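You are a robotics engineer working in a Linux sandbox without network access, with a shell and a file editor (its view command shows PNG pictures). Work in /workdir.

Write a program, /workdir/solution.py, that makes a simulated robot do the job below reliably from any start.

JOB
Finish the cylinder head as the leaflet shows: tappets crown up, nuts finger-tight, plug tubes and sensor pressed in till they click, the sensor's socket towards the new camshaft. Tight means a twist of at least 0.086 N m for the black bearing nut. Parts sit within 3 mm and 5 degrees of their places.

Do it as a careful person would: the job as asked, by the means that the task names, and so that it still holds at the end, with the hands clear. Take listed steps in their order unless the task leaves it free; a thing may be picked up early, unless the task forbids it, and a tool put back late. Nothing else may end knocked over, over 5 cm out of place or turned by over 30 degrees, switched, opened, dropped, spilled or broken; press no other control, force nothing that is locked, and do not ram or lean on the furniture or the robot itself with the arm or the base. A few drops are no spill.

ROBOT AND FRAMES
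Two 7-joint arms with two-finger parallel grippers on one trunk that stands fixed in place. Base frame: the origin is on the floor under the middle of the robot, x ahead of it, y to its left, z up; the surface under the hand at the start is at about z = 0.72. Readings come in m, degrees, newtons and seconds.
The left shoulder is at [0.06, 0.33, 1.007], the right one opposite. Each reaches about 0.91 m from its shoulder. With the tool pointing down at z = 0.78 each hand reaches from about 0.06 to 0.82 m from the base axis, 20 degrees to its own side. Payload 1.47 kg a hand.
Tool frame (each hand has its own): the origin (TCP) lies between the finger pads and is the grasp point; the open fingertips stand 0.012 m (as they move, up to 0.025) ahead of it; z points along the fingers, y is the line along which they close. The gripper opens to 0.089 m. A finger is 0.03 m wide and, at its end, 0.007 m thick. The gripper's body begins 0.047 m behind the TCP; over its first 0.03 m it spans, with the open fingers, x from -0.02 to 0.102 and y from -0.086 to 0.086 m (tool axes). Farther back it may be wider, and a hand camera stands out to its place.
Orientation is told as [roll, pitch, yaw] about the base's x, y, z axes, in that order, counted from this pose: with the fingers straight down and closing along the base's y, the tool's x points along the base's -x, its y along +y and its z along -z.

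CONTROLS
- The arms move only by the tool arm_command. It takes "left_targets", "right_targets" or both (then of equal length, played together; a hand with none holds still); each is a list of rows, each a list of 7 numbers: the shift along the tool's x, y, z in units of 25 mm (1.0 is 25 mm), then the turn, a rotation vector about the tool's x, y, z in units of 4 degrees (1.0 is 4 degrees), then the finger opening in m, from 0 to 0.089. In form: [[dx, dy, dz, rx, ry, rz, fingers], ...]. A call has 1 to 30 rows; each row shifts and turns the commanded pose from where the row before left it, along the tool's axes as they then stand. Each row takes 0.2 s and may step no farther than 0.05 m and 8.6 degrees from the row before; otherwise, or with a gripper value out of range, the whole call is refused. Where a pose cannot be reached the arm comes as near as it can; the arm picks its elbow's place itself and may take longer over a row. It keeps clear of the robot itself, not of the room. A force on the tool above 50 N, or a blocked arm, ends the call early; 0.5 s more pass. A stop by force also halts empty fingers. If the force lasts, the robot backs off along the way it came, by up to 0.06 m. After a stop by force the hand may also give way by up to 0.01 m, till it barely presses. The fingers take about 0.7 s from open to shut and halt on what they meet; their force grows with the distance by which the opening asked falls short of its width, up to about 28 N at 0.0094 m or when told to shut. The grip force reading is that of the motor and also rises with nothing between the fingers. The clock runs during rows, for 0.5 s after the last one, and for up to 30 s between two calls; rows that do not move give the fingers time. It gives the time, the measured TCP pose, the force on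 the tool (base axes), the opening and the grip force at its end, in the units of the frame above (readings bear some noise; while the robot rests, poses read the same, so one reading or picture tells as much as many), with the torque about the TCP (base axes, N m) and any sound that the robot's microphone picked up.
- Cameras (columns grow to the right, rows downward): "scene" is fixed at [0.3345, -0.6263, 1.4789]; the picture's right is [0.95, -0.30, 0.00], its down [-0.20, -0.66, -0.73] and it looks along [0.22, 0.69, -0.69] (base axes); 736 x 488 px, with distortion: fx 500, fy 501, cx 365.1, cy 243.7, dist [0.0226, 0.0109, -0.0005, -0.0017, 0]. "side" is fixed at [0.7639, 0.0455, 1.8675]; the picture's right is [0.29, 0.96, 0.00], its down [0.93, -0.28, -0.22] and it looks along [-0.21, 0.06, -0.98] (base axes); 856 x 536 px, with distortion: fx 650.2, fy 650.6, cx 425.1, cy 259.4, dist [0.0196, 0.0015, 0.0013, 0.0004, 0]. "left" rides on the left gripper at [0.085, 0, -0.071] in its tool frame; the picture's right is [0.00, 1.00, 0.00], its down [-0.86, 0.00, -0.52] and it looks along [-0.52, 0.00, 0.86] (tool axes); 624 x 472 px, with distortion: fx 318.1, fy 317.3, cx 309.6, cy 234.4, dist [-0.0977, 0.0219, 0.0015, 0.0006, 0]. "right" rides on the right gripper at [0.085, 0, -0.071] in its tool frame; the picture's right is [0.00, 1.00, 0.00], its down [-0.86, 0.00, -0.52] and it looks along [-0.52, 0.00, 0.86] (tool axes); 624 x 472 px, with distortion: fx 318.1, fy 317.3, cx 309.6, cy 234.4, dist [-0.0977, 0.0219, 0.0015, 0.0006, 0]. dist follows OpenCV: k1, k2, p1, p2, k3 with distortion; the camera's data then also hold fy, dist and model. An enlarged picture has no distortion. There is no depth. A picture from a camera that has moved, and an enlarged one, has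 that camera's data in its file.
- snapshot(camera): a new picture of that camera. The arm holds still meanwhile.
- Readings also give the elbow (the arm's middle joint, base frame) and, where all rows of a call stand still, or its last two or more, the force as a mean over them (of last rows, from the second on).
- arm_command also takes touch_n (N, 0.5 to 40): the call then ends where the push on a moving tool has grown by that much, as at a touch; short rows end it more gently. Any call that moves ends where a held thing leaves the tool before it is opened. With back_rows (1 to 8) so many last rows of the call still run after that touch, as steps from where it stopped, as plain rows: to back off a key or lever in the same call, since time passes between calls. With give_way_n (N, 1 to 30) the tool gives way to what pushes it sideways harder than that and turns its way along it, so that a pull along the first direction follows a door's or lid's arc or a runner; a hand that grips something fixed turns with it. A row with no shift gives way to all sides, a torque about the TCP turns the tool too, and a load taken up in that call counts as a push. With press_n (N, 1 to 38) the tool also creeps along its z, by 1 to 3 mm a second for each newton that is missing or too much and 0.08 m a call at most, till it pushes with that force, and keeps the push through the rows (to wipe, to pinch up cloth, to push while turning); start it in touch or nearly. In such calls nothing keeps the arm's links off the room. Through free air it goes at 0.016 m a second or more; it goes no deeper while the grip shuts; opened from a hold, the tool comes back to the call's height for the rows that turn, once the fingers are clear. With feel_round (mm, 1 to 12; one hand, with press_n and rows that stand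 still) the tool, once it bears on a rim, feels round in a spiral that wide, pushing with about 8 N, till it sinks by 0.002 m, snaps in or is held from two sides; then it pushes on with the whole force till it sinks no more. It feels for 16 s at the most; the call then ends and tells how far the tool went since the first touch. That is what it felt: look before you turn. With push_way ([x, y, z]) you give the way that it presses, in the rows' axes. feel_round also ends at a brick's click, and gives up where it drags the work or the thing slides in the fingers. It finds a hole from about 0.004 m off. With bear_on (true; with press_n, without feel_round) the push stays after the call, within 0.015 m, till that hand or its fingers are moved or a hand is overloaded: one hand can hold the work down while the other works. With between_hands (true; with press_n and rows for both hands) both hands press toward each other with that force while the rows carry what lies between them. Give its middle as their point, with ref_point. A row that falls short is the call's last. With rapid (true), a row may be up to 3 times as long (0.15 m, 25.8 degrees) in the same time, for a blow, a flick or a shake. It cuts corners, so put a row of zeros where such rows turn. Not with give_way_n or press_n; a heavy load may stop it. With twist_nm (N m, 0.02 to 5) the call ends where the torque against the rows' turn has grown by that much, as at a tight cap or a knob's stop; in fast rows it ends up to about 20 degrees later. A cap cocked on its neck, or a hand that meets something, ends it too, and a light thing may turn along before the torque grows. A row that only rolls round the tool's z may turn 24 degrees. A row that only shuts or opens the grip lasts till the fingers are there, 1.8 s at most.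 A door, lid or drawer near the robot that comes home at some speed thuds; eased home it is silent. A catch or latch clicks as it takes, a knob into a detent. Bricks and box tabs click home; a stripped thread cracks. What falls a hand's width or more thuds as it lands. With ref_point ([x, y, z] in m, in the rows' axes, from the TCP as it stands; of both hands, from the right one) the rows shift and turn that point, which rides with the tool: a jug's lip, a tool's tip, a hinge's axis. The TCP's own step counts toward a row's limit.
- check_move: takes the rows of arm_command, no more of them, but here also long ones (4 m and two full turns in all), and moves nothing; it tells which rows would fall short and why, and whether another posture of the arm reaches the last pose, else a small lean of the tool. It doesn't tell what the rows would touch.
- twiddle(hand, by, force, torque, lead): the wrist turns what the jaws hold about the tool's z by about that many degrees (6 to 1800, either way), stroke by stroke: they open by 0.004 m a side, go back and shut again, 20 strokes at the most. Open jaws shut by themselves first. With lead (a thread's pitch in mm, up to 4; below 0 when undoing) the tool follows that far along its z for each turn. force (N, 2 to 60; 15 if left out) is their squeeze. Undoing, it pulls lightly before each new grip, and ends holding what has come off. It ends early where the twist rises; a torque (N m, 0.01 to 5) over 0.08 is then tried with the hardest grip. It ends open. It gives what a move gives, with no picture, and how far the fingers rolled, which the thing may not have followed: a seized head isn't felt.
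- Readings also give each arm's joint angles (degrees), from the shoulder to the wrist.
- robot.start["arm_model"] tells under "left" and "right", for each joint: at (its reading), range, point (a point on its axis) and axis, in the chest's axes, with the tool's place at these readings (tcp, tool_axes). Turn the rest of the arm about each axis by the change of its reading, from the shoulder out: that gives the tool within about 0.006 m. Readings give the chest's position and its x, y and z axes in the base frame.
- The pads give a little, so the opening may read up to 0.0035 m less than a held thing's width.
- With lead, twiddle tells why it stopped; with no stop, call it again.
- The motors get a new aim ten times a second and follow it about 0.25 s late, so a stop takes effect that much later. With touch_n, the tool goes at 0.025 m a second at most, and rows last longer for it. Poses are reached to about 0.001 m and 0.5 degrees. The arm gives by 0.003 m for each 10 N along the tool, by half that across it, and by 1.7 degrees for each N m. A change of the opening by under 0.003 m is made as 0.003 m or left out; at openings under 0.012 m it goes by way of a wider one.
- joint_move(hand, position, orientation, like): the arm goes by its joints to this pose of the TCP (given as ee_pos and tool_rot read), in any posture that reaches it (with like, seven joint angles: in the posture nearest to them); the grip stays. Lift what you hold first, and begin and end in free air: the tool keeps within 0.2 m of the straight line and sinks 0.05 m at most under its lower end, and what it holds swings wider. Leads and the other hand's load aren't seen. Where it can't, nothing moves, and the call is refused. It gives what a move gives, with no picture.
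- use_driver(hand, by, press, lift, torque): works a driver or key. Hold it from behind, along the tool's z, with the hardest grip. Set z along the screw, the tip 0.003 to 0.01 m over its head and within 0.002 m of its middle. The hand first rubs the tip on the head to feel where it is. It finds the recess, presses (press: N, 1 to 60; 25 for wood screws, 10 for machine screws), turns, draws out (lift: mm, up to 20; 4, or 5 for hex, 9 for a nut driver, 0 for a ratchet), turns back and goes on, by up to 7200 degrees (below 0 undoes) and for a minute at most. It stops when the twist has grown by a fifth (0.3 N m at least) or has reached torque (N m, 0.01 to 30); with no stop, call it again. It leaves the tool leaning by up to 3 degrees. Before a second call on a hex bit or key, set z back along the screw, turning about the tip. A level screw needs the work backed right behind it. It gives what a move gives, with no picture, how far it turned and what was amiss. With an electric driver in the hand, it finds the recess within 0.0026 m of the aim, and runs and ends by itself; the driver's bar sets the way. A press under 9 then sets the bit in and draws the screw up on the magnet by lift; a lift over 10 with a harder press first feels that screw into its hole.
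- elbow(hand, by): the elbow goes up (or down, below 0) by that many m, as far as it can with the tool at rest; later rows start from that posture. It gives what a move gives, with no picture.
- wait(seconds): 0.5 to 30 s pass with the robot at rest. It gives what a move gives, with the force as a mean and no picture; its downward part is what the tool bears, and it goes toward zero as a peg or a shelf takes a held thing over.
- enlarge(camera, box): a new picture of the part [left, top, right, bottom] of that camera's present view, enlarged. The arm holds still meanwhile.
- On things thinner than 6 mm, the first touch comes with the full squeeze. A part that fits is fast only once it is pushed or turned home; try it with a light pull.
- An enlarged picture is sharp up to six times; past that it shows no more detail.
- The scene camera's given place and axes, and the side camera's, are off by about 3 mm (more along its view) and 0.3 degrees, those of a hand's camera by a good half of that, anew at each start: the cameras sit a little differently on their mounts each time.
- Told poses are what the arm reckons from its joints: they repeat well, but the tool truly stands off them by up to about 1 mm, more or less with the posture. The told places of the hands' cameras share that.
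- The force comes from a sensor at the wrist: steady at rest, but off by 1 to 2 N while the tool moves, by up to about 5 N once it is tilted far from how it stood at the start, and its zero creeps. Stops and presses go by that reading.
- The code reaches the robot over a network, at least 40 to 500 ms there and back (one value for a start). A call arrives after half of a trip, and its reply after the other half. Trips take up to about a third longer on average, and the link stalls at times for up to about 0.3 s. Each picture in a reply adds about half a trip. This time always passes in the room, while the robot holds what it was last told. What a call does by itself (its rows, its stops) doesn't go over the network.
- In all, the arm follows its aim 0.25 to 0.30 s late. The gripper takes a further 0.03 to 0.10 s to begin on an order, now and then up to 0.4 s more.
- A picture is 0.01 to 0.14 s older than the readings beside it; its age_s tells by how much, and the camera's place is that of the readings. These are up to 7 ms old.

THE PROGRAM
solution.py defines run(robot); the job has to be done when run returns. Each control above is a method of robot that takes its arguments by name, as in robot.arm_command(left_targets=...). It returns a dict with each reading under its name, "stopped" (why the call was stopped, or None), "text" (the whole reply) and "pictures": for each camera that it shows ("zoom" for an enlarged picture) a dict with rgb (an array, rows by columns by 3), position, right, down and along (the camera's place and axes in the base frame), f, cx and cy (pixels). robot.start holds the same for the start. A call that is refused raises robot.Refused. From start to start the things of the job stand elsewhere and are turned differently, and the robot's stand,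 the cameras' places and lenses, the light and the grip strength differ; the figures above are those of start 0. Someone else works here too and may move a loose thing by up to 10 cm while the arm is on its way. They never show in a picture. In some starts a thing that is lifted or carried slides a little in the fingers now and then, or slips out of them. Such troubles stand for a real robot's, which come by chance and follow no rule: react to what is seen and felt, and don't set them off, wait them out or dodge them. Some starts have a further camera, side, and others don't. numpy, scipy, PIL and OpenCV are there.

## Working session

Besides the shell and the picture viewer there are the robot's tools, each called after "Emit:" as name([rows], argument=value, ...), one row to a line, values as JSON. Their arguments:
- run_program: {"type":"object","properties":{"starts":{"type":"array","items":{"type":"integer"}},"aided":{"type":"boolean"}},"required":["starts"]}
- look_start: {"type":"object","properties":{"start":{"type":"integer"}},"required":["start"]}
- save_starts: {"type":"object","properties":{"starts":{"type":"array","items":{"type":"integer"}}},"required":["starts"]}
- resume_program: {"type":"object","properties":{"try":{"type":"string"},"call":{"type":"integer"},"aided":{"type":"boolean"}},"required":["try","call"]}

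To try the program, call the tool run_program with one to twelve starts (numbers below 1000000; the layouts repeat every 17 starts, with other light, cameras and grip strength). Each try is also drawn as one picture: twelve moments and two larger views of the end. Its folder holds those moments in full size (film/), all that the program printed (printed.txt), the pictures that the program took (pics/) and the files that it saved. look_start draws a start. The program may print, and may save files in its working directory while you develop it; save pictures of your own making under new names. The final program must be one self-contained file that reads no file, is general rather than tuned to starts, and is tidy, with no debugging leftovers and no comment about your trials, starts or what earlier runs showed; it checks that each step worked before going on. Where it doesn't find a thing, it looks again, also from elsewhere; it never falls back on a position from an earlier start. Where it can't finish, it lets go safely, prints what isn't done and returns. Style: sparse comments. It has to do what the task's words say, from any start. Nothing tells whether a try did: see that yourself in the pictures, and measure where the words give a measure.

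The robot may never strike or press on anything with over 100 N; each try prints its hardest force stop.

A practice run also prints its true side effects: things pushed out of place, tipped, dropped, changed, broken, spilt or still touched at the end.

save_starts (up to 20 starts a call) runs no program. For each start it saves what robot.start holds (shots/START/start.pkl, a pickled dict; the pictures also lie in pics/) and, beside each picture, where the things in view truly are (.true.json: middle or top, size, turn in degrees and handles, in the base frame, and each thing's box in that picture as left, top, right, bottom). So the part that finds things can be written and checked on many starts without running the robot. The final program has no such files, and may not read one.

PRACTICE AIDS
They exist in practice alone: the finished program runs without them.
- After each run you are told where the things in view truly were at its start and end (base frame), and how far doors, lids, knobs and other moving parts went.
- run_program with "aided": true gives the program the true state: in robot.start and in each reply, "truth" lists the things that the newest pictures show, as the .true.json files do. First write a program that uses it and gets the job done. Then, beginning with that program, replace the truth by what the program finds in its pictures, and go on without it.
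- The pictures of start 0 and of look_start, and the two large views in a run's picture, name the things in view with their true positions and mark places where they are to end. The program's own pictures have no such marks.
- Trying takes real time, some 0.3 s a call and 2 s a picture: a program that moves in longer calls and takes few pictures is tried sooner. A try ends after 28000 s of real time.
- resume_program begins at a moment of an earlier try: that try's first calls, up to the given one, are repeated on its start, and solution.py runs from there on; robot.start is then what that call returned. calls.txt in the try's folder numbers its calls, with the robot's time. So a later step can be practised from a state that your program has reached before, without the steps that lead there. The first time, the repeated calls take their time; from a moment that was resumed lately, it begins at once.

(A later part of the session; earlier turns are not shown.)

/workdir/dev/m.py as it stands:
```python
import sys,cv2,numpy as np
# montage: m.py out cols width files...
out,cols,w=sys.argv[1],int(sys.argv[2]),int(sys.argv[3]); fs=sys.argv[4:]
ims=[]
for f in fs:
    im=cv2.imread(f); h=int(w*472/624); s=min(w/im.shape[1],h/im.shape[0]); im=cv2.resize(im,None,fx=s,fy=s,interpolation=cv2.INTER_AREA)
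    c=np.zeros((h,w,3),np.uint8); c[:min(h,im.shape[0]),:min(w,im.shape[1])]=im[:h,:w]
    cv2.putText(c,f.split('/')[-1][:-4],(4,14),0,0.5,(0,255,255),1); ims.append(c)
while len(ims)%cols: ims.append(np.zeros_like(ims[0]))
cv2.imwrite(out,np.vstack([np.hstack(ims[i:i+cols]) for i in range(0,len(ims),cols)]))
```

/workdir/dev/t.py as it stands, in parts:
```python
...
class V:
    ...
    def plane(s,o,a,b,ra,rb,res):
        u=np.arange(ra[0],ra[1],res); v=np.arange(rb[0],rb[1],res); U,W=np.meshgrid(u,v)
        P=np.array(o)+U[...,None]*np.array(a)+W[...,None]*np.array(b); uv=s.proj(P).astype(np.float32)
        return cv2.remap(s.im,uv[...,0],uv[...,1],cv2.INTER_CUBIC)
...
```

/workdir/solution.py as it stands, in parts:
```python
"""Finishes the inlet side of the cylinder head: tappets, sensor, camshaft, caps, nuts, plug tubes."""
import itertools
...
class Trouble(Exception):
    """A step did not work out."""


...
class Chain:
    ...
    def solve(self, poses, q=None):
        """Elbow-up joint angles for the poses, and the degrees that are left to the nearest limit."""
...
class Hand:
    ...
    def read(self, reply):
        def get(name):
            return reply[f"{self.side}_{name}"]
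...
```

```bash
cd /workdir && cat src/20_room.py src/30_view.py dev/x4.py dev/x2.py dev/t.py dev/build.sh
```

```text
# ---------------------------------------------------------------- keeping clear

def box(low, high, frame=Pose()):
    low, high = np.array(low, float), np.array(high, float)
    return frame @ Pose((low + high) / 2), (high - low) / 2


def clearance(balls, boxes):
    """For each set of balls, the smallest gap to any of the boxes."""
    gaps = np.full(len(balls), 1.0)
    low, high = balls[..., :3].min((0, 1)), balls[..., :3].max((0, 1))
    for frame, half in boxes:
        extent = np.abs(frame.R) @ half + 0.12
        if np.all(frame.p + extent > low) and np.all(frame.p - extent < high):
            d = np.abs((balls[..., :3] - frame.p) @ frame.R) - half
            outside = np.sqrt((np.maximum(d, 0) ** 2).sum(2)) + np.minimum(d.max(2), 0)
            gaps = np.minimum(gaps, (outside - balls[..., 3]).min(1))
    return gaps


def between(a, b, step=0.02):
    n = int(np.ceil(max(np.linalg.norm(b.p - a.p) / step, angle_between(a.R, b.R) / 6)))
    return [a.towards(b, s) for s in np.linspace(0, 1, n + 1)[1:]]


def sweep(chain, q0, q1):
    """Rows that take the arm through its joints from one posture to another, easing in and out."""
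    fine = q0 + np.linspace(0, 1, 120)[:, None] * (q1 - q0)
    p, R = chain.forward(fine)[:2]
    turns = np.degrees(np.linalg.norm(rotvec(R[:-1].transpose(0, 2, 1) @ R[1:]), axis=1))
    cost = np.r_[0, np.cumsum(np.maximum(np.linalg.norm(np.diff(p, axis=0), axis=1) / 0.04, turns / 7.5))]
    marks = np.linspace(0, cost[-1], int(np.ceil(cost[-1])) + 1)
    marks = np.unique(np.r_[marks[1:], marks[min(1, len(marks) - 1)] / 3, max(0, cost[-1] - 0.3)])
    q = q0 + np.interp(marks, cost, np.linspace(0, 1, 120))[:, None] * (q1 - q0)
    return [Pose(*pose) for pose in zip(*chain.forward(q)[:2])], q


def plan_route(hand, goal, boxes):
    """Up, across and down to the goal, as low as keeps clear; None if there is no such way."""
    chain, begin = hand.chain, hand.aim
    ends, slack = chain.solve([begin, goal])
    if slack[1] < 0:
        return None
    if abs(ends[0, 6] - hand.q[6]) > 4:
        ends[0, 6] += 2 * np.pi * np.sign(hand.q[6] - ends[0, 6])
    room = clearance(hand.balls([begin, goal], ends, hand.opening, hand.load), boxes)

    def raised(pose, height, inwards):
        pull = unit((chain.shoulder - pose.p) * [1, 1, 0]) * inwards
        return pose.moved(Z * max(0, height - pose.p[2]) + pull)

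    for height, inwards in itertools.product(np.arange(0.78, 1.25, 0.04), (0, 0.05, -0.05)):
        first, last = raised(begin, height, inwards), raised(goal, height, inwards)
        rise, fall = between(begin, first, 0.03) or [begin], [last] + between(last, goal, 0.03)
        q, slack = chain.solve(rise + fall, [ends[0]] * len(rise) + [ends[1]] * len(fall))
        q[:len(rise), 6] += 2 * np.pi * np.round((ends[0, 6] - q[:len(rise), 6]) / (2 * np.pi))
        if slack[:len(rise)].min() < -50 or slack[len(rise):].min() < -4 or np.ptp(q[len(rise):, 6]) > 2:
            continue
        across, q_across = sweep(chain, q[len(rise) - 1], q[len(rise)])
        poses = rise + across + fall[1:]
        q = np.vstack([q[:len(rise)], q_across, q[len(rise) + 1:]])
        away = np.array([[np.linalg.norm(a.p - e.p) + np.radians(angle_between(a.R, e.R)) * 0.1
                          for e in (begin, goal)] for a in poses])
        wanted = np.minimum(0.025, (np.minimum(room, 0.012) - 0.002 + 0.12 * np.maximum(0, away - 0.06)).min(1))
        if np.all(clearance(hand.balls(poses, q, hand.opening, hand.load), boxes) >= wanted):
            return poses
    return None


# ---------------------------------------------------------------- cameras

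LENS = Pose([0.085, 0, -0.071], np.array([[0, 1, 0], [-0.856, 0, -0.517], [-0.517, 0, 0.856]]).T)


class View:
    def __init__(self, picture, mount=np.zeros(6)):
        u, _, vt = np.linalg.svd(np.array([picture["right"], picture["down"], picture["along"]]).T)
        self.told = Pose(picture["position"], u @ vt)
        self.pose = self.told.nudged(mount)
        self.focal = vec(picture["f"], picture.get("fy", picture["f"]))
        self.centre = vec(picture["cx"], picture["cy"]) - 0.5
        self.bend = picture.get("dist", np.zeros(5))
        self.rgb = picture["rgb"]
        self.size = vec(*self.rgb.shape[1::-1])

    def project(self, points, pose=None):
        q = (pose or self.pose).inv @ points
        xy = q[..., :2] / np.maximum(q[..., 2:], 1e-3)
        r2 = np.minimum((xy ** 2).sum(-1, keepdims=True), 4)
        return xy * (1 + self.bend[0] * r2 + self.bend[1] * r2 ** 2) * self.focal + self.centre

    def shows(self, points, border=2):
        uv = self.project(points)
        return np.all((uv > border) & (uv < self.size - 1 - border), axis=-1)

    def onto(self, points, height):
        """Where the lines of sight through the points meet a level plane."""
        rays = points - self.pose.p
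        return self.pose.p + rays * (height - self.pose.p[2]) / rays[..., 2:]


def sample(image, uv):
    uv = uv.astype(np.float32)
    return cv2.remap(image, uv[..., 0], uv[..., 1], cv2.INTER_LINEAR, borderMode=cv2.BORDER_REPLICATE)


def enlarged(hand, points):
    """An enlarged picture from the hand's camera that takes in the points."""
    lens = View(hand.robot.start["pictures"][hand.side])
    uv = lens.project(points, hand.pose @ LENS)
    low, high = np.clip([uv.min(0), uv.max(0)], 0, lens.size)
    half = min(max(((high - low) / lens.size).max(), 1 / 6), 1) * lens.size / 2
    middle = np.clip((low + high) / 2, half, lens.size - half)
    reply = hand.robot.enlarge(camera=hand.side, box=np.r_[middle - half, middle + half].astype(int).tolist())
    return View(reply["pictures"]["zoom"], hand.mount)


def around(point, radius):
    return point + radius * np.vstack([np.eye(3), -np.eye(3)])
def run(robot):
    L,R=Hand(robot,'left'),Hand(robot,'right')
    k=int(np.argmin(np.linalg.norm(np.array(POSES)-np.r_[L.pose.p,R.pose.p],axis=1))); H=Pose([*HEADS[k],0])
    boxes=[box([-.3,-.7,.6],[.5,.7,.72],H),box([-.11,-.16,.72],[.1,.17,.86],H),box([-.9,.66,0],[1,1,2],H),box([.44,-1,0],[1,1,2],H),box([.27,-.6,0],[.44,.2,1.05],H),box([.18,-.6,0],[.44,.2,0.9],H)]
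    park={h:Pose([0.33,0.36*s,1.13],tool_axes(180)) for h,s in ((L,1),(R,-1))}
    for h in (R,L): h.swing(park[h],h.chain.solve([park[h]])[0][0])
    def go(h,g):
        r=plan_route(h,g,boxes)
        if r is None: print('no route'); return
        h.follow(r+[g]); e=np.linalg.norm(h.pose.p-g.p)
        if e>0.003: print('miss',e,np.degrees(h.q).round())
    eye=vec(0.55,0,1.25); go(R,lookpose(R,eye,eye-Z,boxes)); enlarged(R,around(vec(0.57,0.02,0.79),0.22))
    for h,tiles in ((R,[(-.13,0),(.15,0),(.15,-.35),(-.13,-.35)]),(L,[(-.13,.35),(.15,.35)])):
        for x,y in tiles:
            c=H@[x,y,0.73]
            for pull in np.arange(0,0.3,0.03):
                eye=c+Z*0.49+unit((h.chain.shoulder-c)*[1,1,0])*pull
                g=lookpose(h,eye,c,boxes)
                if g is not None: break
            go(h,g); enlarged(h,c+np.array([[a*0.16,b*0.2,0] for a in (-1,1) for b in (-1,1)]))
        go(h,park[h])
def lookpose(h,eye,target,boxes):
    d=unit(np.array(target)-eye); cands=[]
    for yaw in range(0,360,15):
        u=vec(-np.sin(np.radians(17)),0,np.cos(np.radians(17)))
        R=tool_axes(yaw); ax=np.cross(R@u,d); R=rot(unit(ax+1e-9),np.degrees(np.arccos(np.clip((R@u)@d,-1,1))))@R
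        cands.append(Pose(eye-R@LENS.p,R))
    q,sl=h.chain.solve(cands); gap=clearance(h.balls(cands,q,WIDE),boxes)
    cost=np.abs(np.array([heading(-c.R[:,0]) for c in cands])%360-180)/100+100*(sl<3)+100*(gap<0.03)
    i=np.argmin(cost); return cands[i] if cost[i]<50 else None
HEADS={0:(.615,.148),1:(.665,.098),2:(.665,-.052),3:(.515,.098),4:(.515,.098),5:(.515,-.102),6:(.515,-.102),7:(.515,.098),8:(.615,0),9:(.565,.048),10:(.615,.048),11:(.565,.048),12:(.515,.098),13:(.515,.048),14:(.515,.048),15:(.515,-.102),16:(.515,.048)}
import numpy as np, cv2, json, glob
from scipy.optimize import least_squares
from scipy.spatial.transform import Rotation as Rot
class V:
    def __init__(s,f):
        j=json.load(open(f[:-4]+'.json')); s.j=j; s.im=cv2.imread(f); s.name=f.split('/')[-1][:-4]
        s.c=np.array(j['position']); M=np.array([j['right'],j['down'],j['along']]).T
        u,_,vt=np.linalg.svd(M); s.R=u@vt; s.f=j['f']; s.fy=j.get('fy',j['f']); s.cx,s.cy=j['cx'],j['cy']; s.d=np.array(j.get('dist',[0]*5),float)
        s.c0,s.R0=s.c.copy(),s.R.copy(); s.cx-=0.5*('dist' not in j); s.cy-=0.5*('dist' not in j)
    def cal(s,x):
        s.c=s.c0+s.R0@x[:3]; s.R=s.R0@Rot.from_rotvec(x[3:6]).as_matrix(); return s
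    def proj(s,P):
        q=(np.asarray(P,float)-s.c)@s.R; x,y=q[...,0]/q[...,2],q[...,1]/q[...,2]; r=x*x+y*y; k1,k2,p1,p2,k3=s.d
        k=1+k1*r+k2*r*r; xd=x*k+2*p1*x*y+p2*(r+2*x*x); yd=y*k+p1*(r+2*y*y)+2*p2*x*y
        return np.stack([s.f*xd+s.cx,s.fy*yd+s.cy],-1)
    def ray(s,uv):
        K=np.array([[s.f,0,s.cx],[0,s.fy,s.cy],[0,0,1.]]); n=cv2.undistortPointsIter(np.asarray(uv,float).reshape(-1,1,2),K,s.d,None,None,(3,30,1e-9)).reshape(-1,2)
        return np.c_[n,np.ones(len(n))]@s.R.T
    def at(s,uv,z):
        d=s.ray(uv); return s.c+d*((z-s.c[2])/d[:,2])[:,None]
    def plane(s,o,a,b,ra,rb,res):
        u=np.arange(ra[0],ra[1],res); v=np.arange(rb[0],rb[1],res); U,W=np.meshgrid(u,v)
        P=np.array(o)+U[...,None]*np.array(a)+W[...,None]*np.array(b); uv=s.proj(P).astype(np.float32)
        return cv2.remap(s.im,uv[...,0],uv[...,1],cv2.INTER_CUBIC)
def tri(vs,uvs):
    A=np.zeros((3,3)); b=np.zeros(3)
    for v,uv in zip(vs,uvs):
        d=v.ray(uv)[0]; d/=np.linalg.norm(d); M=np.eye(3)-np.outer(d,d); A+=M; b+=M@v.c
    P=np.linalg.solve(A,b); return P,[np.round(v.proj(P)-uv,1) for v,uv in zip(vs,uvs)]
def grid(im,ra,rb,res,step=0.01):
    im=im.copy()
    for a in np.arange(np.ceil(ra[0]/step),ra[1]/step)*step:
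        x=int(round((a-ra[0])/res)); im[:,x]=im[:,x]*0.6+np.array([0,100,0]); cv2.putText(im,f'{a*1000:.0f}',(x+1,10),0,0.35,(0,255,255),1)
    for a in np.arange(np.ceil(rb[0]/step),rb[1]/step)*step:
        y=int(round((a-rb[0])/res)); 
        if y<im.shape[0]: im[y]=im[y]*0.6+np.array([0,100,0]); cv2.putText(im,f'{a*1000:.0f}',(0,y-1),0,0.35,(0,255,255),1)
    return im
def circ_fit(v,c,r,win=0.0012,pol=0,its=3,arc=None,u=(1,0,0),w=(0,1,0),n=90,fixr=False):
    g=cv2.GaussianBlur(cv2.cvtColor(v.im,cv2.COLOR_BGR2GRAY).astype(np.float32),(0,0),0.8); c=np.array(c,float); u=np.array(u,float); w=np.array(w,float)
    th=np.linspace(0,2*np.pi,n,endpoint=False) if arc is None else np.radians(np.linspace(*arc,n)); D=np.cos(th)[:,None]*u+np.sin(th)[:,None]*w
    for it in range(its):
        rr=r+np.linspace(-win,win,61); uv=v.proj(c+D[:,None]*rr[None,:,None]).astype(np.float32)
        ok=(uv[...,0].min(1)>1)&(uv[...,1].min(1)>1)&(uv[...,0].max(1)<g.shape[1]-2)&(uv[...,1].max(1)<g.shape[0]-2)
        if ok.sum()<n*0.8: return None
        G=np.gradient(cv2.GaussianBlur(cv2.remap(g,uv[...,0],uv[...,1],cv2.INTER_CUBIC),(7,1),1.5),axis=1); G=np.abs(G) if pol==0 else G*pol
        e=rr[G.argmax(1)][ok]; A=np.c_[np.cos(th),np.sin(th),np.ones(n)][ok]
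        s=least_squares(lambda x:A@x-e,[0,0,r],loss='cauchy',f_scale=0.00007,x_scale=1e-3).x; c=c+s[0]*u+s[1]*w; r=s[2]; q=np.mean(np.abs(A@s-e)<0.00015); win=max(0.0005,win*0.6)
    return c,r,q
#!/bin/bash
cd /workdir; cat src/*.py "$@" > solution.py
```

```bash
cd /workdir && ls runs runs/010_start19/pics && python3 dev/m.py /tmp/m.png 3 620 runs/010_start19/pics/*zoom.png
```

```text
runs:
002_start1
003_start0
004_start5
005_start0
006_start0
007_start0
008_start5
009_start13
009_start2
009_start6
010_start19
010_start20
010_start23
010_start26
010_start30
010_start33

runs/010_start19/pics:
000_left.json
000_left.png
000_right.json
000_right.png
000_scene.json
000_scene.png
000_side.json
000_side.png
005_zoom.json
005_zoom.png
008_zoom.json
008_zoom.png
010_zoom.json
010_zoom.png
013_zoom.json
013_zoom.png
015_zoom.json
015_zoom.png
019_zoom.json
019_zoom.png
022_zoom.json
022_zoom.png
```

View /tmp/m.png

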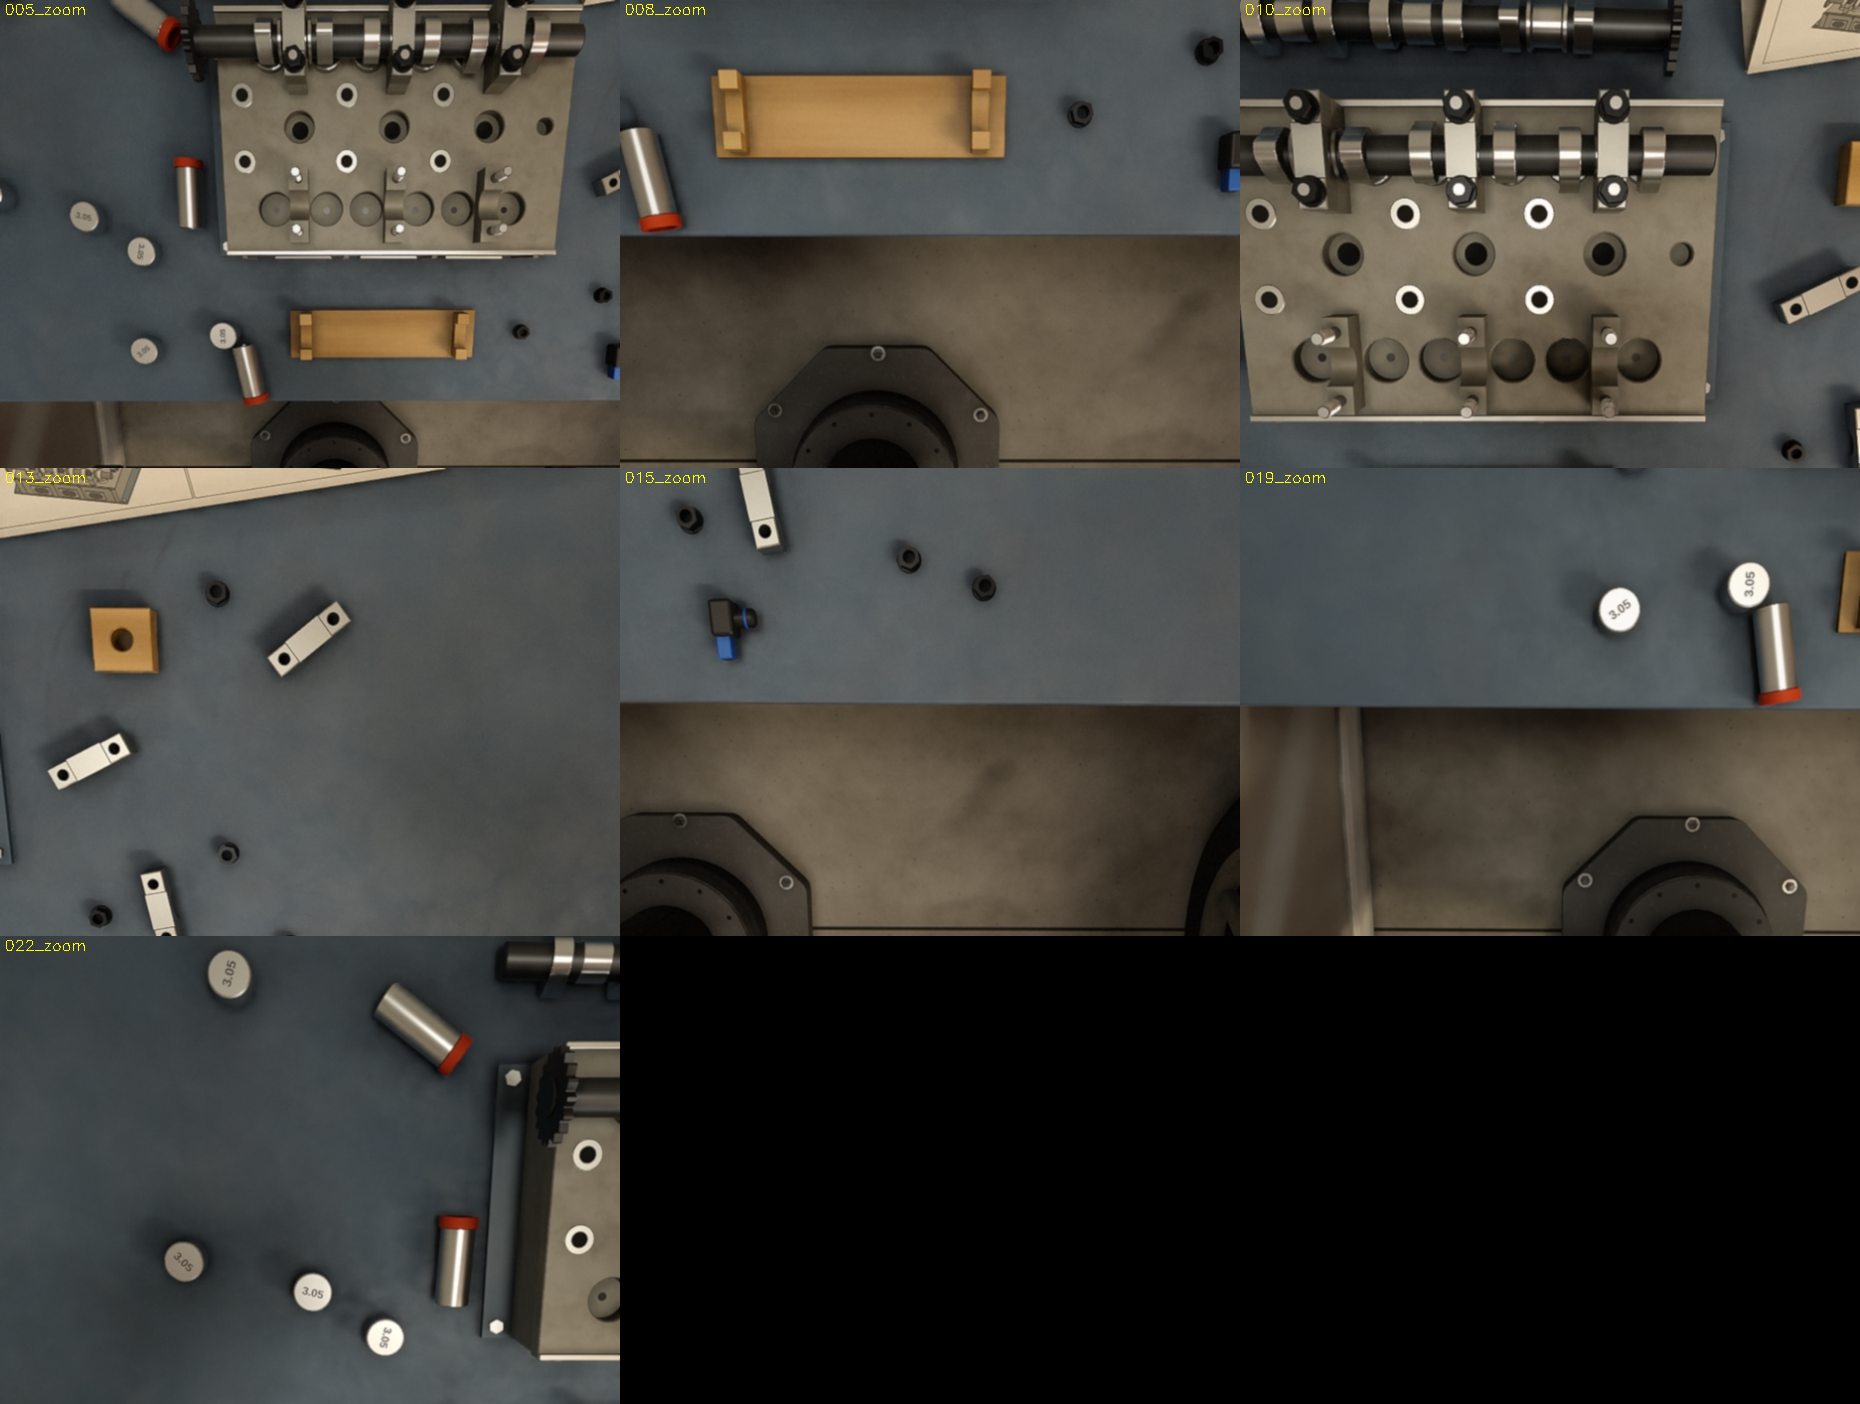

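```bash
cd /workdir && ls runs/008_start5/pics/*.png | xargs -n1 basename | tr '\n' ' '; python3 dev/m.py /tmp/m.png 8 230 $(ls runs/008_start5/pics/*zoom.png)
```

```text
000_left.png 000_right.png 000_scene.png 000_side.png 007_zoom.png 008_zoom.png 009_zoom.png 010_zoom.png 011_zoom.png 017_zoom.png 018_zoom.png 019_zoom.png 020_zoom.png 021_zoom.png 027_zoom.png 028_zoom.png 029_zoom.png 030_zoom.png 031_zoom.png 037_zoom.png 038_zoom.png 039_zoom.png 040_zoom.png 041_zoom.png 047_zoom.png 048_zoom.png 049_zoom.png 050_zoom.png 051_zoom.png 057_zoom.png 058_zoom.png 059_zoom.png 060_zoom.png 061_zoom.png 067_zoom.png 068_zoom.png 069_zoom.png 070_zoom.png 071_zoom.png 077_zoom.png 083_zoom.png 089_zoom.png 095_zoom.png 101_zoom.png 107_zoom.png 113_zoom.png 119_zoom.png 125_zoom.png 126_zoom.png 127_zoom.png 133_zoom.png 134_zoom.png 135_zoom.png 141_zoom.png 142_zoom.png 143_zoom.png 149_zoom.png 155_zoom.png 161_zoom.png 
```

View /tmp/m.png

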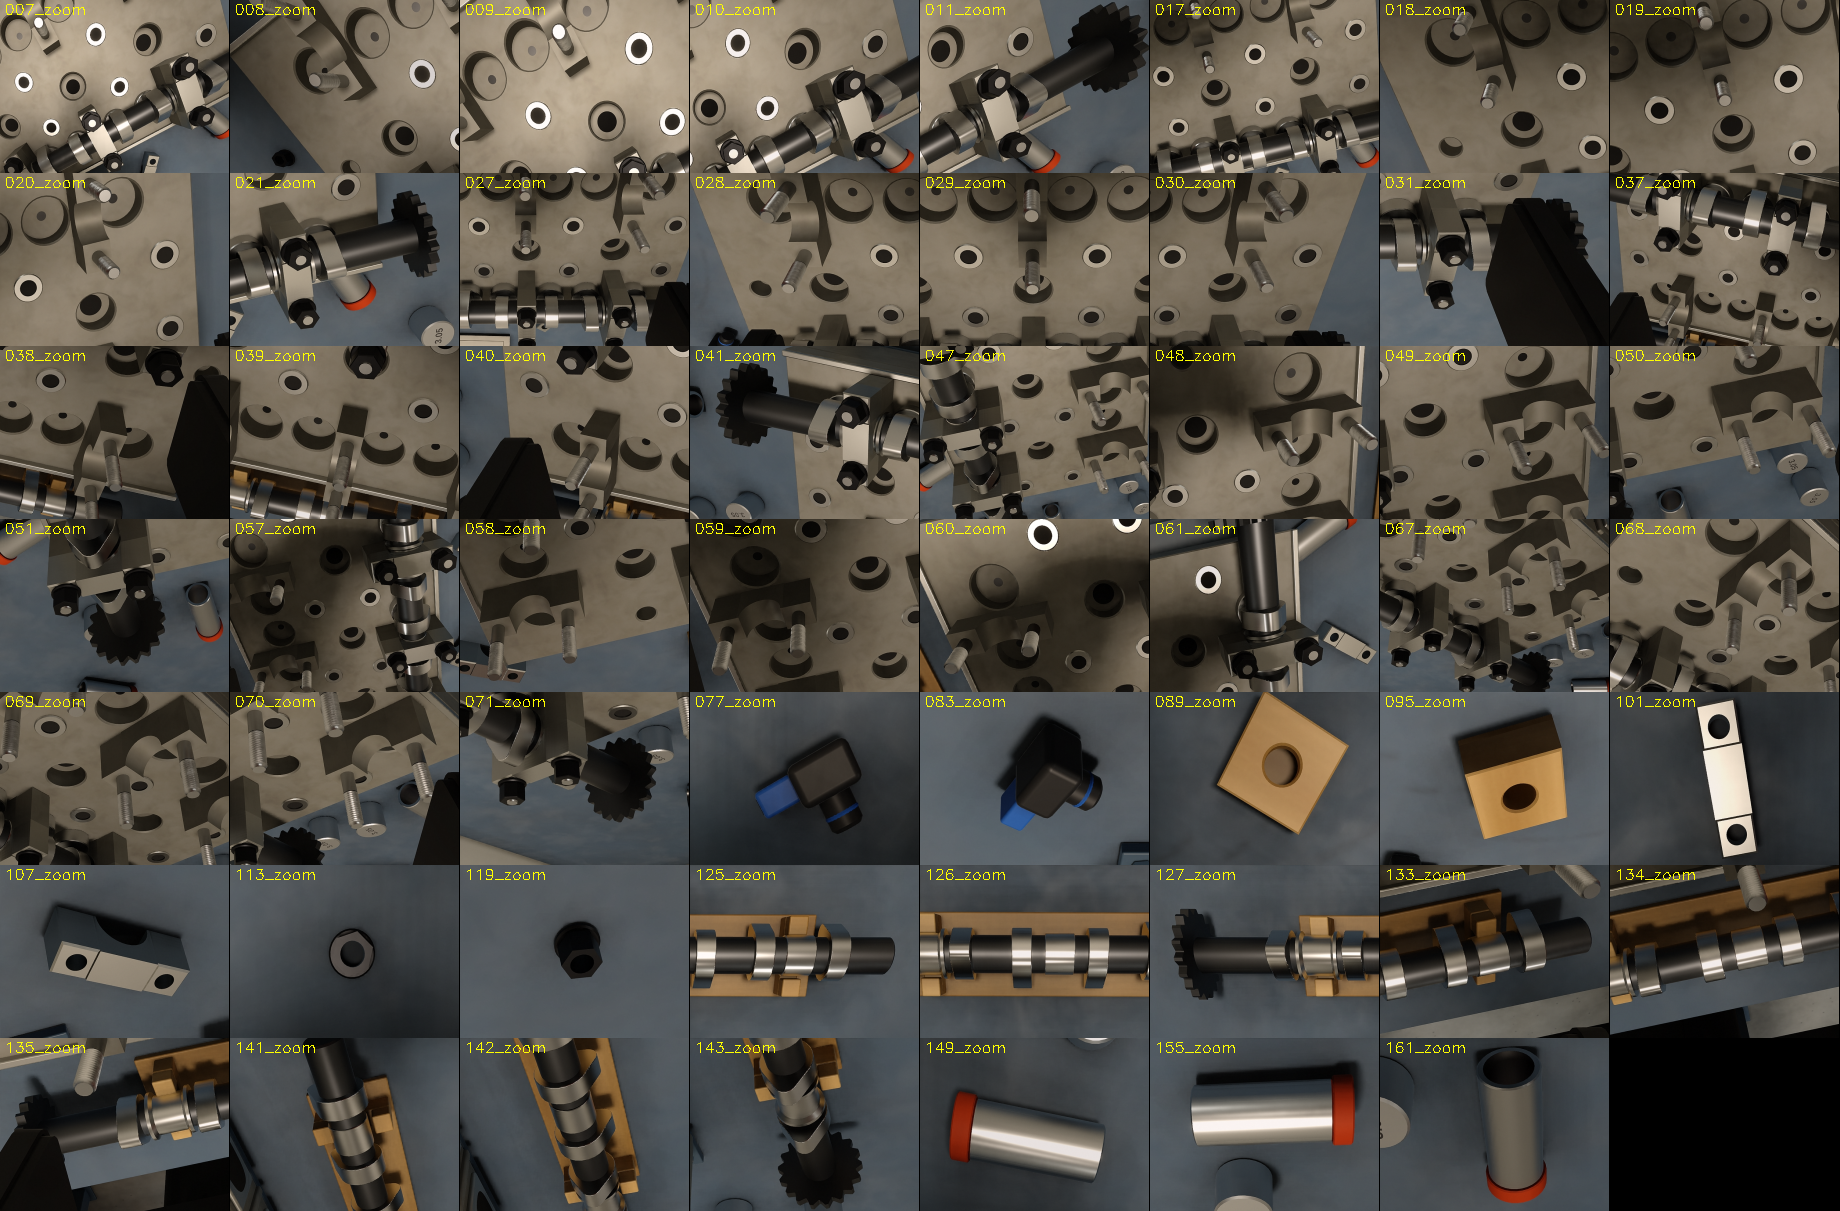

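```bash
cd /workdir && cat > src/00_head.py <<'EOF'
"""Finishes the inlet side of the cylinder head: tappets, sensor, camshaft, caps, nuts, plug tubes."""
import itertools

import cv2
import numpy as np
from scipy.spatial import ConvexHull
from scipy.spatial.transform import Rotation

BENCH = 0.72
MM = 0.001
X, Y, Z = np.eye(3)
DOWN = np.diag([-1.0, 1.0, -1.0])
WIDE = 0.089


class Trouble(Exception):
    """A step did not work out."""


def vec(*values):
    return np.array(values, float)


def norm(v):
    return np.linalg.norm(v, axis=-1)


def unit(v):
    return v / (norm(v)[..., None] + 1e-12)


def turn_by(vector):
    return Rotation.from_rotvec(vector).as_matrix()


def rot(axis, degrees):
    return turn_by(np.radians(np.asarray(degrees, float))[..., None] * axis)


def rotvec(matrix):
    return Rotation.from_matrix(matrix).as_rotvec()


def angle_between(a, b):
    return np.degrees(np.arccos(np.clip(((a * b).sum((-1, -2)) - 1) / 2, -1, 1)))


def heading(v):
    return np.degrees(np.arctan2(v[..., 1], v[..., 0]))


def aligning(a, b):
    """The shortest turn that takes the direction a to b."""
    return turn_by(unit(np.cross(a, b)) * np.arccos(np.clip((a * b).sum(-1, keepdims=True), -1, 1)))


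class Pose:
    """A place and axes, or an array of them."""

    def __init__(self, p=(0, 0, 0), R=np.eye(3)):
        p, R = np.asarray(p, float), np.asarray(R, float)
        shape = np.broadcast_shapes(p.shape[:-1], R.shape[:-2])
        self.p, self.R = np.broadcast_to(p, shape + (3,)).copy(), np.broadcast_to(R, shape + (3, 3)).copy()

    @staticmethod
    def stack(poses):
        return Pose([a.p for a in poses], [a.R for a in poses])

    def __getitem__(self, index):
        return Pose(self.p[index], self.R[index])

    def __matmul__(self, other):
        if isinstance(other, Pose):
            return Pose(self.p + (self.R @ other.p[..., None])[..., 0], self.R @ other.R)
        return np.asarray(other, float) @ self.R.swapaxes(-1, -2) + (self.p if self.p.ndim == 1 else self.p[:, None])

    @property
    def inv(self):
        return Pose(R=self.R.swapaxes(-1, -2)) @ Pose(-self.p)

    def moved(self, shift):
        return Pose(self.p + shift, self.R)

    def varied(self, x):
        """Shifted by x[:3] and turned about its origin by the rotation vector x[3:6]."""
        return Pose(self.p + x[:3], turn_by(x[3:6]) @ self.R)

    def towards(self, other, share):
        return Pose(self.p + share * (other.p - self.p), self.R @ turn_by(share * rotvec(self.R.T @ other.R)))


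def tool_axes(yaw):
    return rot(Z, yaw) @ DOWN
EOF
cat > src/05_shapes.py <<'EOF'


# ---------------------------------------------------------------- outlines of the parts (sizes in mm)

def ring(radius, z, x=0.0, y=0.0, n=48):
    a = np.arange(n) * 2 * np.pi / n
    return np.c_[x + radius * np.cos(a), y + radius * np.sin(a), np.full(n, z)]


def post(radius, low, high, x=0.0, y=0.0, n=48):
    return np.vstack([ring(radius, low, x, y, n), ring(radius, high, x, y, n)])


def brick(xs, ys, zs, bevel=0.0):
    return np.array([[v + bevel * (k != axis) * (1 - 2 * i) for k, (i, v) in enumerate(corner)] for axis in range(3)
                     for corner in itertools.product(enumerate(xs), enumerate(ys), enumerate(zs))])


def lying(points):
    return points[:, [0, 2, 1]]


class Shape:
    """Convex solids, and rims (closed lines on a level face, with the way that the face looks)."""

    def __init__(self, solids, rims=(), spacing=1.2):
        self.hulls, lines = [], []
        for corners in solids:
            hull = ConvexHull(corners * MM)
            self.hulls.append(np.unique(hull.equations.round(7), axis=0))
            for face, (simplex, others) in enumerate(zip(hull.simplices, hull.neighbors)):
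                for k, other in enumerate(others):
                    normals = hull.equations[[face, other], :3]
                    if other > face and normals[0] @ normals[1] < 0.9999:
                        lines.append((*hull.points[np.delete(simplex, k)], *normals))
        for rim, way in rims:
            lines += [(a, b, way * Z, way * Z) for a, b in zip(rim * MM, np.roll(rim, 1, 0) * MM)]
        marks = []
        for a, b, one, other in lines:
            n = int(np.ceil(norm(b - a) / (spacing * MM)))
            marks += [(a + (b - a) * (i + 0.5) / n, unit(b - a), one, other) for i in range(n)]
        self.points, self.tangents, self.one, self.other = np.array(marks).transpose(1, 0, 2)
        bend = (self.one * self.other).sum(1)
        self.sharp = (bend < 0.6) | (bend > 0.9999)

    def hides(self, points, eye):
        hidden = np.zeros(len(points), bool)
        for planes in self.hulls:
            begin = points @ planes[:, :3].T + planes[:, 3] + 0.0001
            change = (eye - points) @ planes[:, :3].T
            cross = -begin / np.where(change == 0, 1e-12, change)
            hidden |= np.where(change < 0, cross, 0).max(1) < np.where(change >= 0, cross, 1).min(1)
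        return hidden

    def outline(self, pose, eye, screens=()):
        """The edge points that the eye sees, with their tangents, in the shape's own frame."""
        own = pose.inv @ eye
        one, other = [((own - self.points) * n).sum(1) > 0 for n in (self.one, self.other)]
        seen = np.flatnonzero((one != other) | (one & self.sharp))
        for shape, place in [(self, pose), *screens]:
            seen = seen[~shape.hides(place.inv @ pose @ self.points[seen], place.inv @ eye)]
        return self.points[seen], self.tangents[seen]


def lobe(y, nose):
    a = np.radians(nose)
    return lying(np.vstack([post(14.5, y - 6, y + 6), post(7, y - 6, y + 6, 13.5 * np.cos(a), 13.5 * np.sin(a))]))


DECK, INLET = 70, -67
SADDLES = (-82, 0, 82)
BORES = [(INLET, y + side) for y in SADDLES for side in (-23, 23)]
STUDS = [(INLET + side, y) for y in SADDLES for side in (-21, 21)]
WASHERS = [(x, y) for x in (-28, 24) for y in (-41, 41, 130)]
WELLS, SENSOR_HOLE = [(0, y) for y in SADDLES], (0, -130)

DECK_SHAPE = Shape([], [(ring(r, DECK + 2.2, *at), 1) for at in WASHERS for r in (5.4, 8.9)]
                   + [(ring(13.6, DECK, *at), 1) for at in WELLS], 3)
TAPPET_SHAPE = Shape([post(14, 0, 24)])
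SENSOR_SHAPE = Shape([brick((-11, 11), (-11, 11), (0, 15), 1.5), brick((-24, -10), (-7, 7), (3, 12), 0.6),
                      post(6.5, -12, 1)], spacing=0.8)
CAM_SHAPE = Shape([lying(post(r, a, b)) for r, a, b in ((11, -140, 160), (24, 158, 166), (14.5, 71, 73), (14.5, 91, 93))]
                  + [lying(post(12, y - 9, y + 9)) for y in SADDLES]
                  + [lobe(y + side, nose) for y, nose in zip(SADDLES, (-30, 210, 90)) for side in (-23, 23)], spacing=2)
CAP_SHAPE = Shape([brick((-30, 30), (-8, 8), (0, 19)), brick((-14, 14), (-8, 8), (18, 20))],
                  [(ring(4.4, z, x, n=24), way) for x in (-21, 21) for z, way in ((19, 1), (0, -1))])
NUT_SHAPE = Shape([post(8.3, 0, 2), post(7.5, 1, 11, n=6)], [(ring(4.3, 11), 1), (ring(4.3, 0), -1)], 0.7)
TUBE_SHAPE = Shape([post(12.5, 0, 60), post(14, 56, 64)], [(ring(10.5, 64), 1), (ring(10.5, 0), -1)])
BLOCK_SHAPE = Shape([brick((-20, 20), (-20, 20), (0, 20))], [(ring(7.3, 20), 1)], 2)
EOF
cat > src/30_view.py <<'EOF'


# ---------------------------------------------------------------- cameras

LENS = Pose([0.085, 0, -0.071], np.array([[0, 1, 0], [-0.856, 0, -0.517], [-0.517, 0, 0.856]]).T)
SLIDE, LEVEL, FREE = [0, 1, 5], [0, 1, 2, 5], [0, 1, 2, 3, 4, 5]


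def sample(image, uv):
    uv = uv.astype(np.float32)
    return cv2.remap(image, uv[..., 0], uv[..., 1], cv2.INTER_LINEAR, borderMode=cv2.BORDER_REPLICATE)


class View:
    def __init__(self, picture, mount=np.zeros(6), screens=()):
        u, _, vt = np.linalg.svd(np.array([picture["right"], picture["down"], picture["along"]]).T)
        self.told = Pose(picture["position"], u @ vt)
        self.pose = self.told @ Pose().varied(mount)
        self.focal = vec(picture["f"], picture.get("fy", picture["f"]))
        self.centre = vec(picture["cx"], picture["cy"]) - 0.5
        self.bend = picture.get("dist", np.zeros(5))
        self.image = cv2.GaussianBlur(picture["rgb"].astype(np.float32), (0, 0), 0.7)
        self.size = vec(*self.image.shape[1::-1])
        self.screens = list(screens)

    def project(self, points, pose=None):
        q = (pose or self.pose).inv @ points
        xy = q[..., :2] / np.maximum(q[..., 2:], 1e-3)
        r2 = np.minimum((xy ** 2).sum(-1, keepdims=True), 4)
        return xy * (1 + self.bend[0] * r2 + self.bend[1] * r2 ** 2) * self.focal + self.centre

    def shows(self, points, border=2):
        uv = self.project(points)
        return np.all((uv > border) & (uv < self.size - 1 - border), axis=-1)

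    def onto(self, points, height):
        """Where the lines of sight through the points meet a level plane."""
        rays = points - self.pose.p
        return self.pose.p + rays * (height - self.pose.p[2]) / rays[..., 2:]

    def colours(self, points):
        return sample(self.image, self.project(points)[None])[0]


class Edges:
    """The picture's edges near an outline: for each point, their offsets along its normal and their strengths."""

    def __init__(self, view, shape, pose, reach):
        points, tangents = shape.outline(pose, view.pose.p, view.screens)
        shown = view.shows(pose @ points, 4)
        self.view, self.points, self.share = view, points[shown], shown.mean() if len(shown) else 0
        self.uv = view.project(pose @ self.points)
        self.scale = view.focal[0] / norm(pose.p - view.pose.p)
        along = unit(view.project(pose @ (self.points + 1e-4 * tangents[shown])) - self.uv)
        self.normals = along[:, ::-1] * [1, -1]
        steps = np.arange(-np.ceil(reach * self.scale) - 4, np.ceil(reach * self.scale) + 5)
        self.offsets, self.strengths = np.zeros((2, len(self.uv), len(steps) - 4))
        if len(self.uv):
            line = self.uv[:, None] + steps[:, None] * self.normals[:, None]
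            wide = np.clip(0.0004 * self.scale, 1, 3)
            tones = np.array([sample(view.image, line + k * wide * along[:, None]) for k in (-1, -0.5, 0, 0.5, 1)])
            mean = tones.mean(0)
            across = norm(mean[:, 2:] - mean[:, :-2])
            aslant = norm(tones[4] - tones[0])[:, 1:-1] / wide
            contrast = (np.maximum(across - aslant - 1.5, 0) / (norm(mean[:, 1:-1]) + 25))[:, 1:-1]
            before, peak, after = across[:, :-2], across[:, 1:-1], across[:, 2:]
            self.offsets = steps[2:-2] + 0.5 * (after - before) / np.maximum(2 * peak - before - after, 1e-3)
            self.strengths = ((peak > before) & (peak >= after)) * contrast ** 2 / (contrast ** 2 + 0.05 ** 2)

    def shift(self, pose, camera):
        return ((self.view.project(pose @ self.points, camera) - self.uv) * self.normals).sum(1)

    def pull(self, shift, blur):
        """Each point's way to the edges within the blur (in pixels), and how much it counts."""
        ways = self.offsets - shift[:, None]
        weights = self.strengths * np.exp(-0.5 * (ways / blur) ** 2)
        total = weights.sum(1)
        return (weights * ways).sum(1) / (total + 1e-9), total / (total + 0.3), weights.max(1)


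def adjust(views, shape, model, spread, reach):
    """Fits the numbers x of model(x, view) -> (the shape's pose, the camera's pose). Gives x and the fit's quality."""
    x, spread, matched = np.zeros(len(spread)), np.asarray(spread, float), [np.zeros(1)]
    for wide in (reach, reach / 3, reach / 6):
        found = []
        for view in views:
            pose, view.pose = model(x, view)
            found.append(Edges(view, shape, pose, 2 * wide))
        found = [edges for edges in found if len(edges.uv) > 5]
        if not found:
            return x, 0.0
        base = x
        slopes = [np.array([(e.shift(*model(x + 1e-3 * step, e.view))) / 1e-3 for step in np.diag(spread)]).T for e in found]
        for blur in np.geomspace(wide, wide / 3, 8):
            normal, right, matched = np.eye(len(x)), -x / spread, []
            for edges, J in zip(found, slopes):
                ways, weights, best = edges.pull(J @ ((x - base) / spread), max(blur * edges.scale, 0.8))
                normal += J.T * weights @ J / 4
                right = right + J.T @ (weights * ways) / 4
                matched.append(edges.pull(J @ ((x - base) / spread), max(0.00025 * edges.scale, 1.0))[2])
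            x = x + spread * np.linalg.solve(normal, right)
    return x, float(np.concatenate(matched).mean())


def refine(views, shape, pose, free=SLIDE, reach=0.002, spread=(0.005, 0.2)):
    """The pose near the given one at which the outline lies on the pictures' edges, and the share that does."""
    pick = np.eye(6)[free] if np.ndim(free) == 1 else np.array(free)
    spreads = [spread[int(norm(row[3:]) > 0.5)] for row in pick]
    x, quality = adjust(views, shape, lambda x, view: (pose.varied(x @ pick), view.pose), spreads, reach)
    return pose.varied(x @ pick), quality
EOF
cat > dev/lib.py <<'EOF'
import glob, json, sys, time, pickle, numpy as np, cv2
_src=''.join(open(f).read() for f in sorted(glob.glob('/workdir/src/*.py')))
exec(compile(_src,'solution.py','exec'))
np.set_printoptions(precision=2,suppress=True,linewidth=170)
def load(f,mount=np.zeros(6)):
    j=json.load(open(f[:-4]+'.json')); j['rgb']=cv2.imread(f)[...,::-1].copy(); v=View(j,mount); v.name=f.split('/')[-1][:-4]; v.rgb=j['rgb']; return v
def draw(v,items,gain=1.0,up=1):
    im=np.ascontiguousarray(np.clip(255*(v.rgb[...,::-1]/255.)**(1/gain),0,255).astype(np.uint8))
    if up!=1: im=cv2.resize(im,None,fx=up,fy=up,interpolation=cv2.INTER_CUBIC)
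    for it in items:
        sh,pose=it[:2]; P,_=sh.outline(pose,v.pose.p,v.screens)
        for u in (v.project(pose@P)+0.5)*up-0.5:
            if np.all(np.abs(u)<5000): cv2.circle(im,tuple(np.round(u*16).astype(int).tolist()),9,(0,255,0),-1,cv2.LINE_AA,4)
        if len(it)>2: cv2.putText(im,it[2],tuple((np.clip(v.project(pose.p),-999,2000)*up+[12,0]).astype(int).tolist()),0,0.45,(0,255,255),1)
    cv2.putText(im,v.name,(2,12),0,0.45,(255,255,0),1)
    return im
def mont(ims,cols,w,out='/tmp/m.png'):
    ims=[cv2.resize(i,(w,int(w*ims[0].shape[0]/ims[0].shape[1])),interpolation=cv2.INTER_AREA) for i in ims]
    ims+= [np.zeros_like(ims[0])]*(-len(ims)%cols)
    cv2.imwrite(out,np.vstack([np.hstack(ims[i:i+cols]) for i in range(0,len(ims),cols)]))
def centre(vs,z):
    v=vs[0]; r=v.pose.R@np.r_[((v.size-1)/2-v.centre)/v.focal,1]; return v.pose.p+r*(z-v.pose.p[2])/r[2]
EOF
cat > dev/v1.py <<'EOF'
from lib import *
cal=np.load('/workdir/dev/cal008.npy')[:6]
def L(*n): return [load(f'/workdir/runs/008_start5/pics/{i:03d}_zoom.png',cal) for i in n]
ims=[]
def go(vs,sh,Rs,z,free=SLIDE,off=np.zeros(3)):
    best=None
    for R in Rs:
      for yaw in range(0,360,20):
        Q=rot(Z,yaw)@R; c=centre(vs,z)
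        p,q=refine(vs[:1],sh,Pose(c-Q@off,Q),reach=0.005)
        if best is None or q>best[1]: best=p,q
    t=time.time(); p,q=refine(vs,sh,best[0],free); print(p.p*1000,np.degrees(rotvec(p.R)),q,time.time()-t)
    for v in vs: ims.append(draw(v,[(sh,p)],1.6))
    return p
go(L(77,83),SENSOR_SHAPE,[rot(X,90),rot(X,-90)],0.731,LEVEL,vec(-.003,0,.005))
go(L(89,95),BLOCK_SHAPE,[np.eye(3)],0.73,LEVEL,vec(0,0,.01))
go(L(101,107),CAP_SHAPE,[np.eye(3)],0.73,LEVEL,vec(0,0,.01))
go(L(113,119),NUT_SHAPE,[np.eye(3)],0.7255,LEVEL,vec(0,0,.0055))
go(L(149,155,161),TUBE_SHAPE,[rot(Y,88.6)],0.733,FREE,vec(0,0,.032))
mont(ims,4,480)
EOF
cd dev && python3 v1.py
```

```text
[ 629.33 -321.54  732.46] [-48.94  94.23 -94.23] 0.5044849171050446 0.0343325138092041
[ 567.2  -372.51  720.5 ] [  -0.    -0.  -179.8] 0.7135126602651604 0.018852710723876953
[ 372.56 -320.47  722.57] [  0.     0.   145.09] 0.6380558994754414 0.034604549407958984
[ 435.87 -439.78  721.35] [  0.     0.   -12.08] 0.628156172134552 0.030441761016845703
[516.04 175.21 732.78] [-65.03  76.26  83.21] 0.5401589100814346 0.05891561508178711
```

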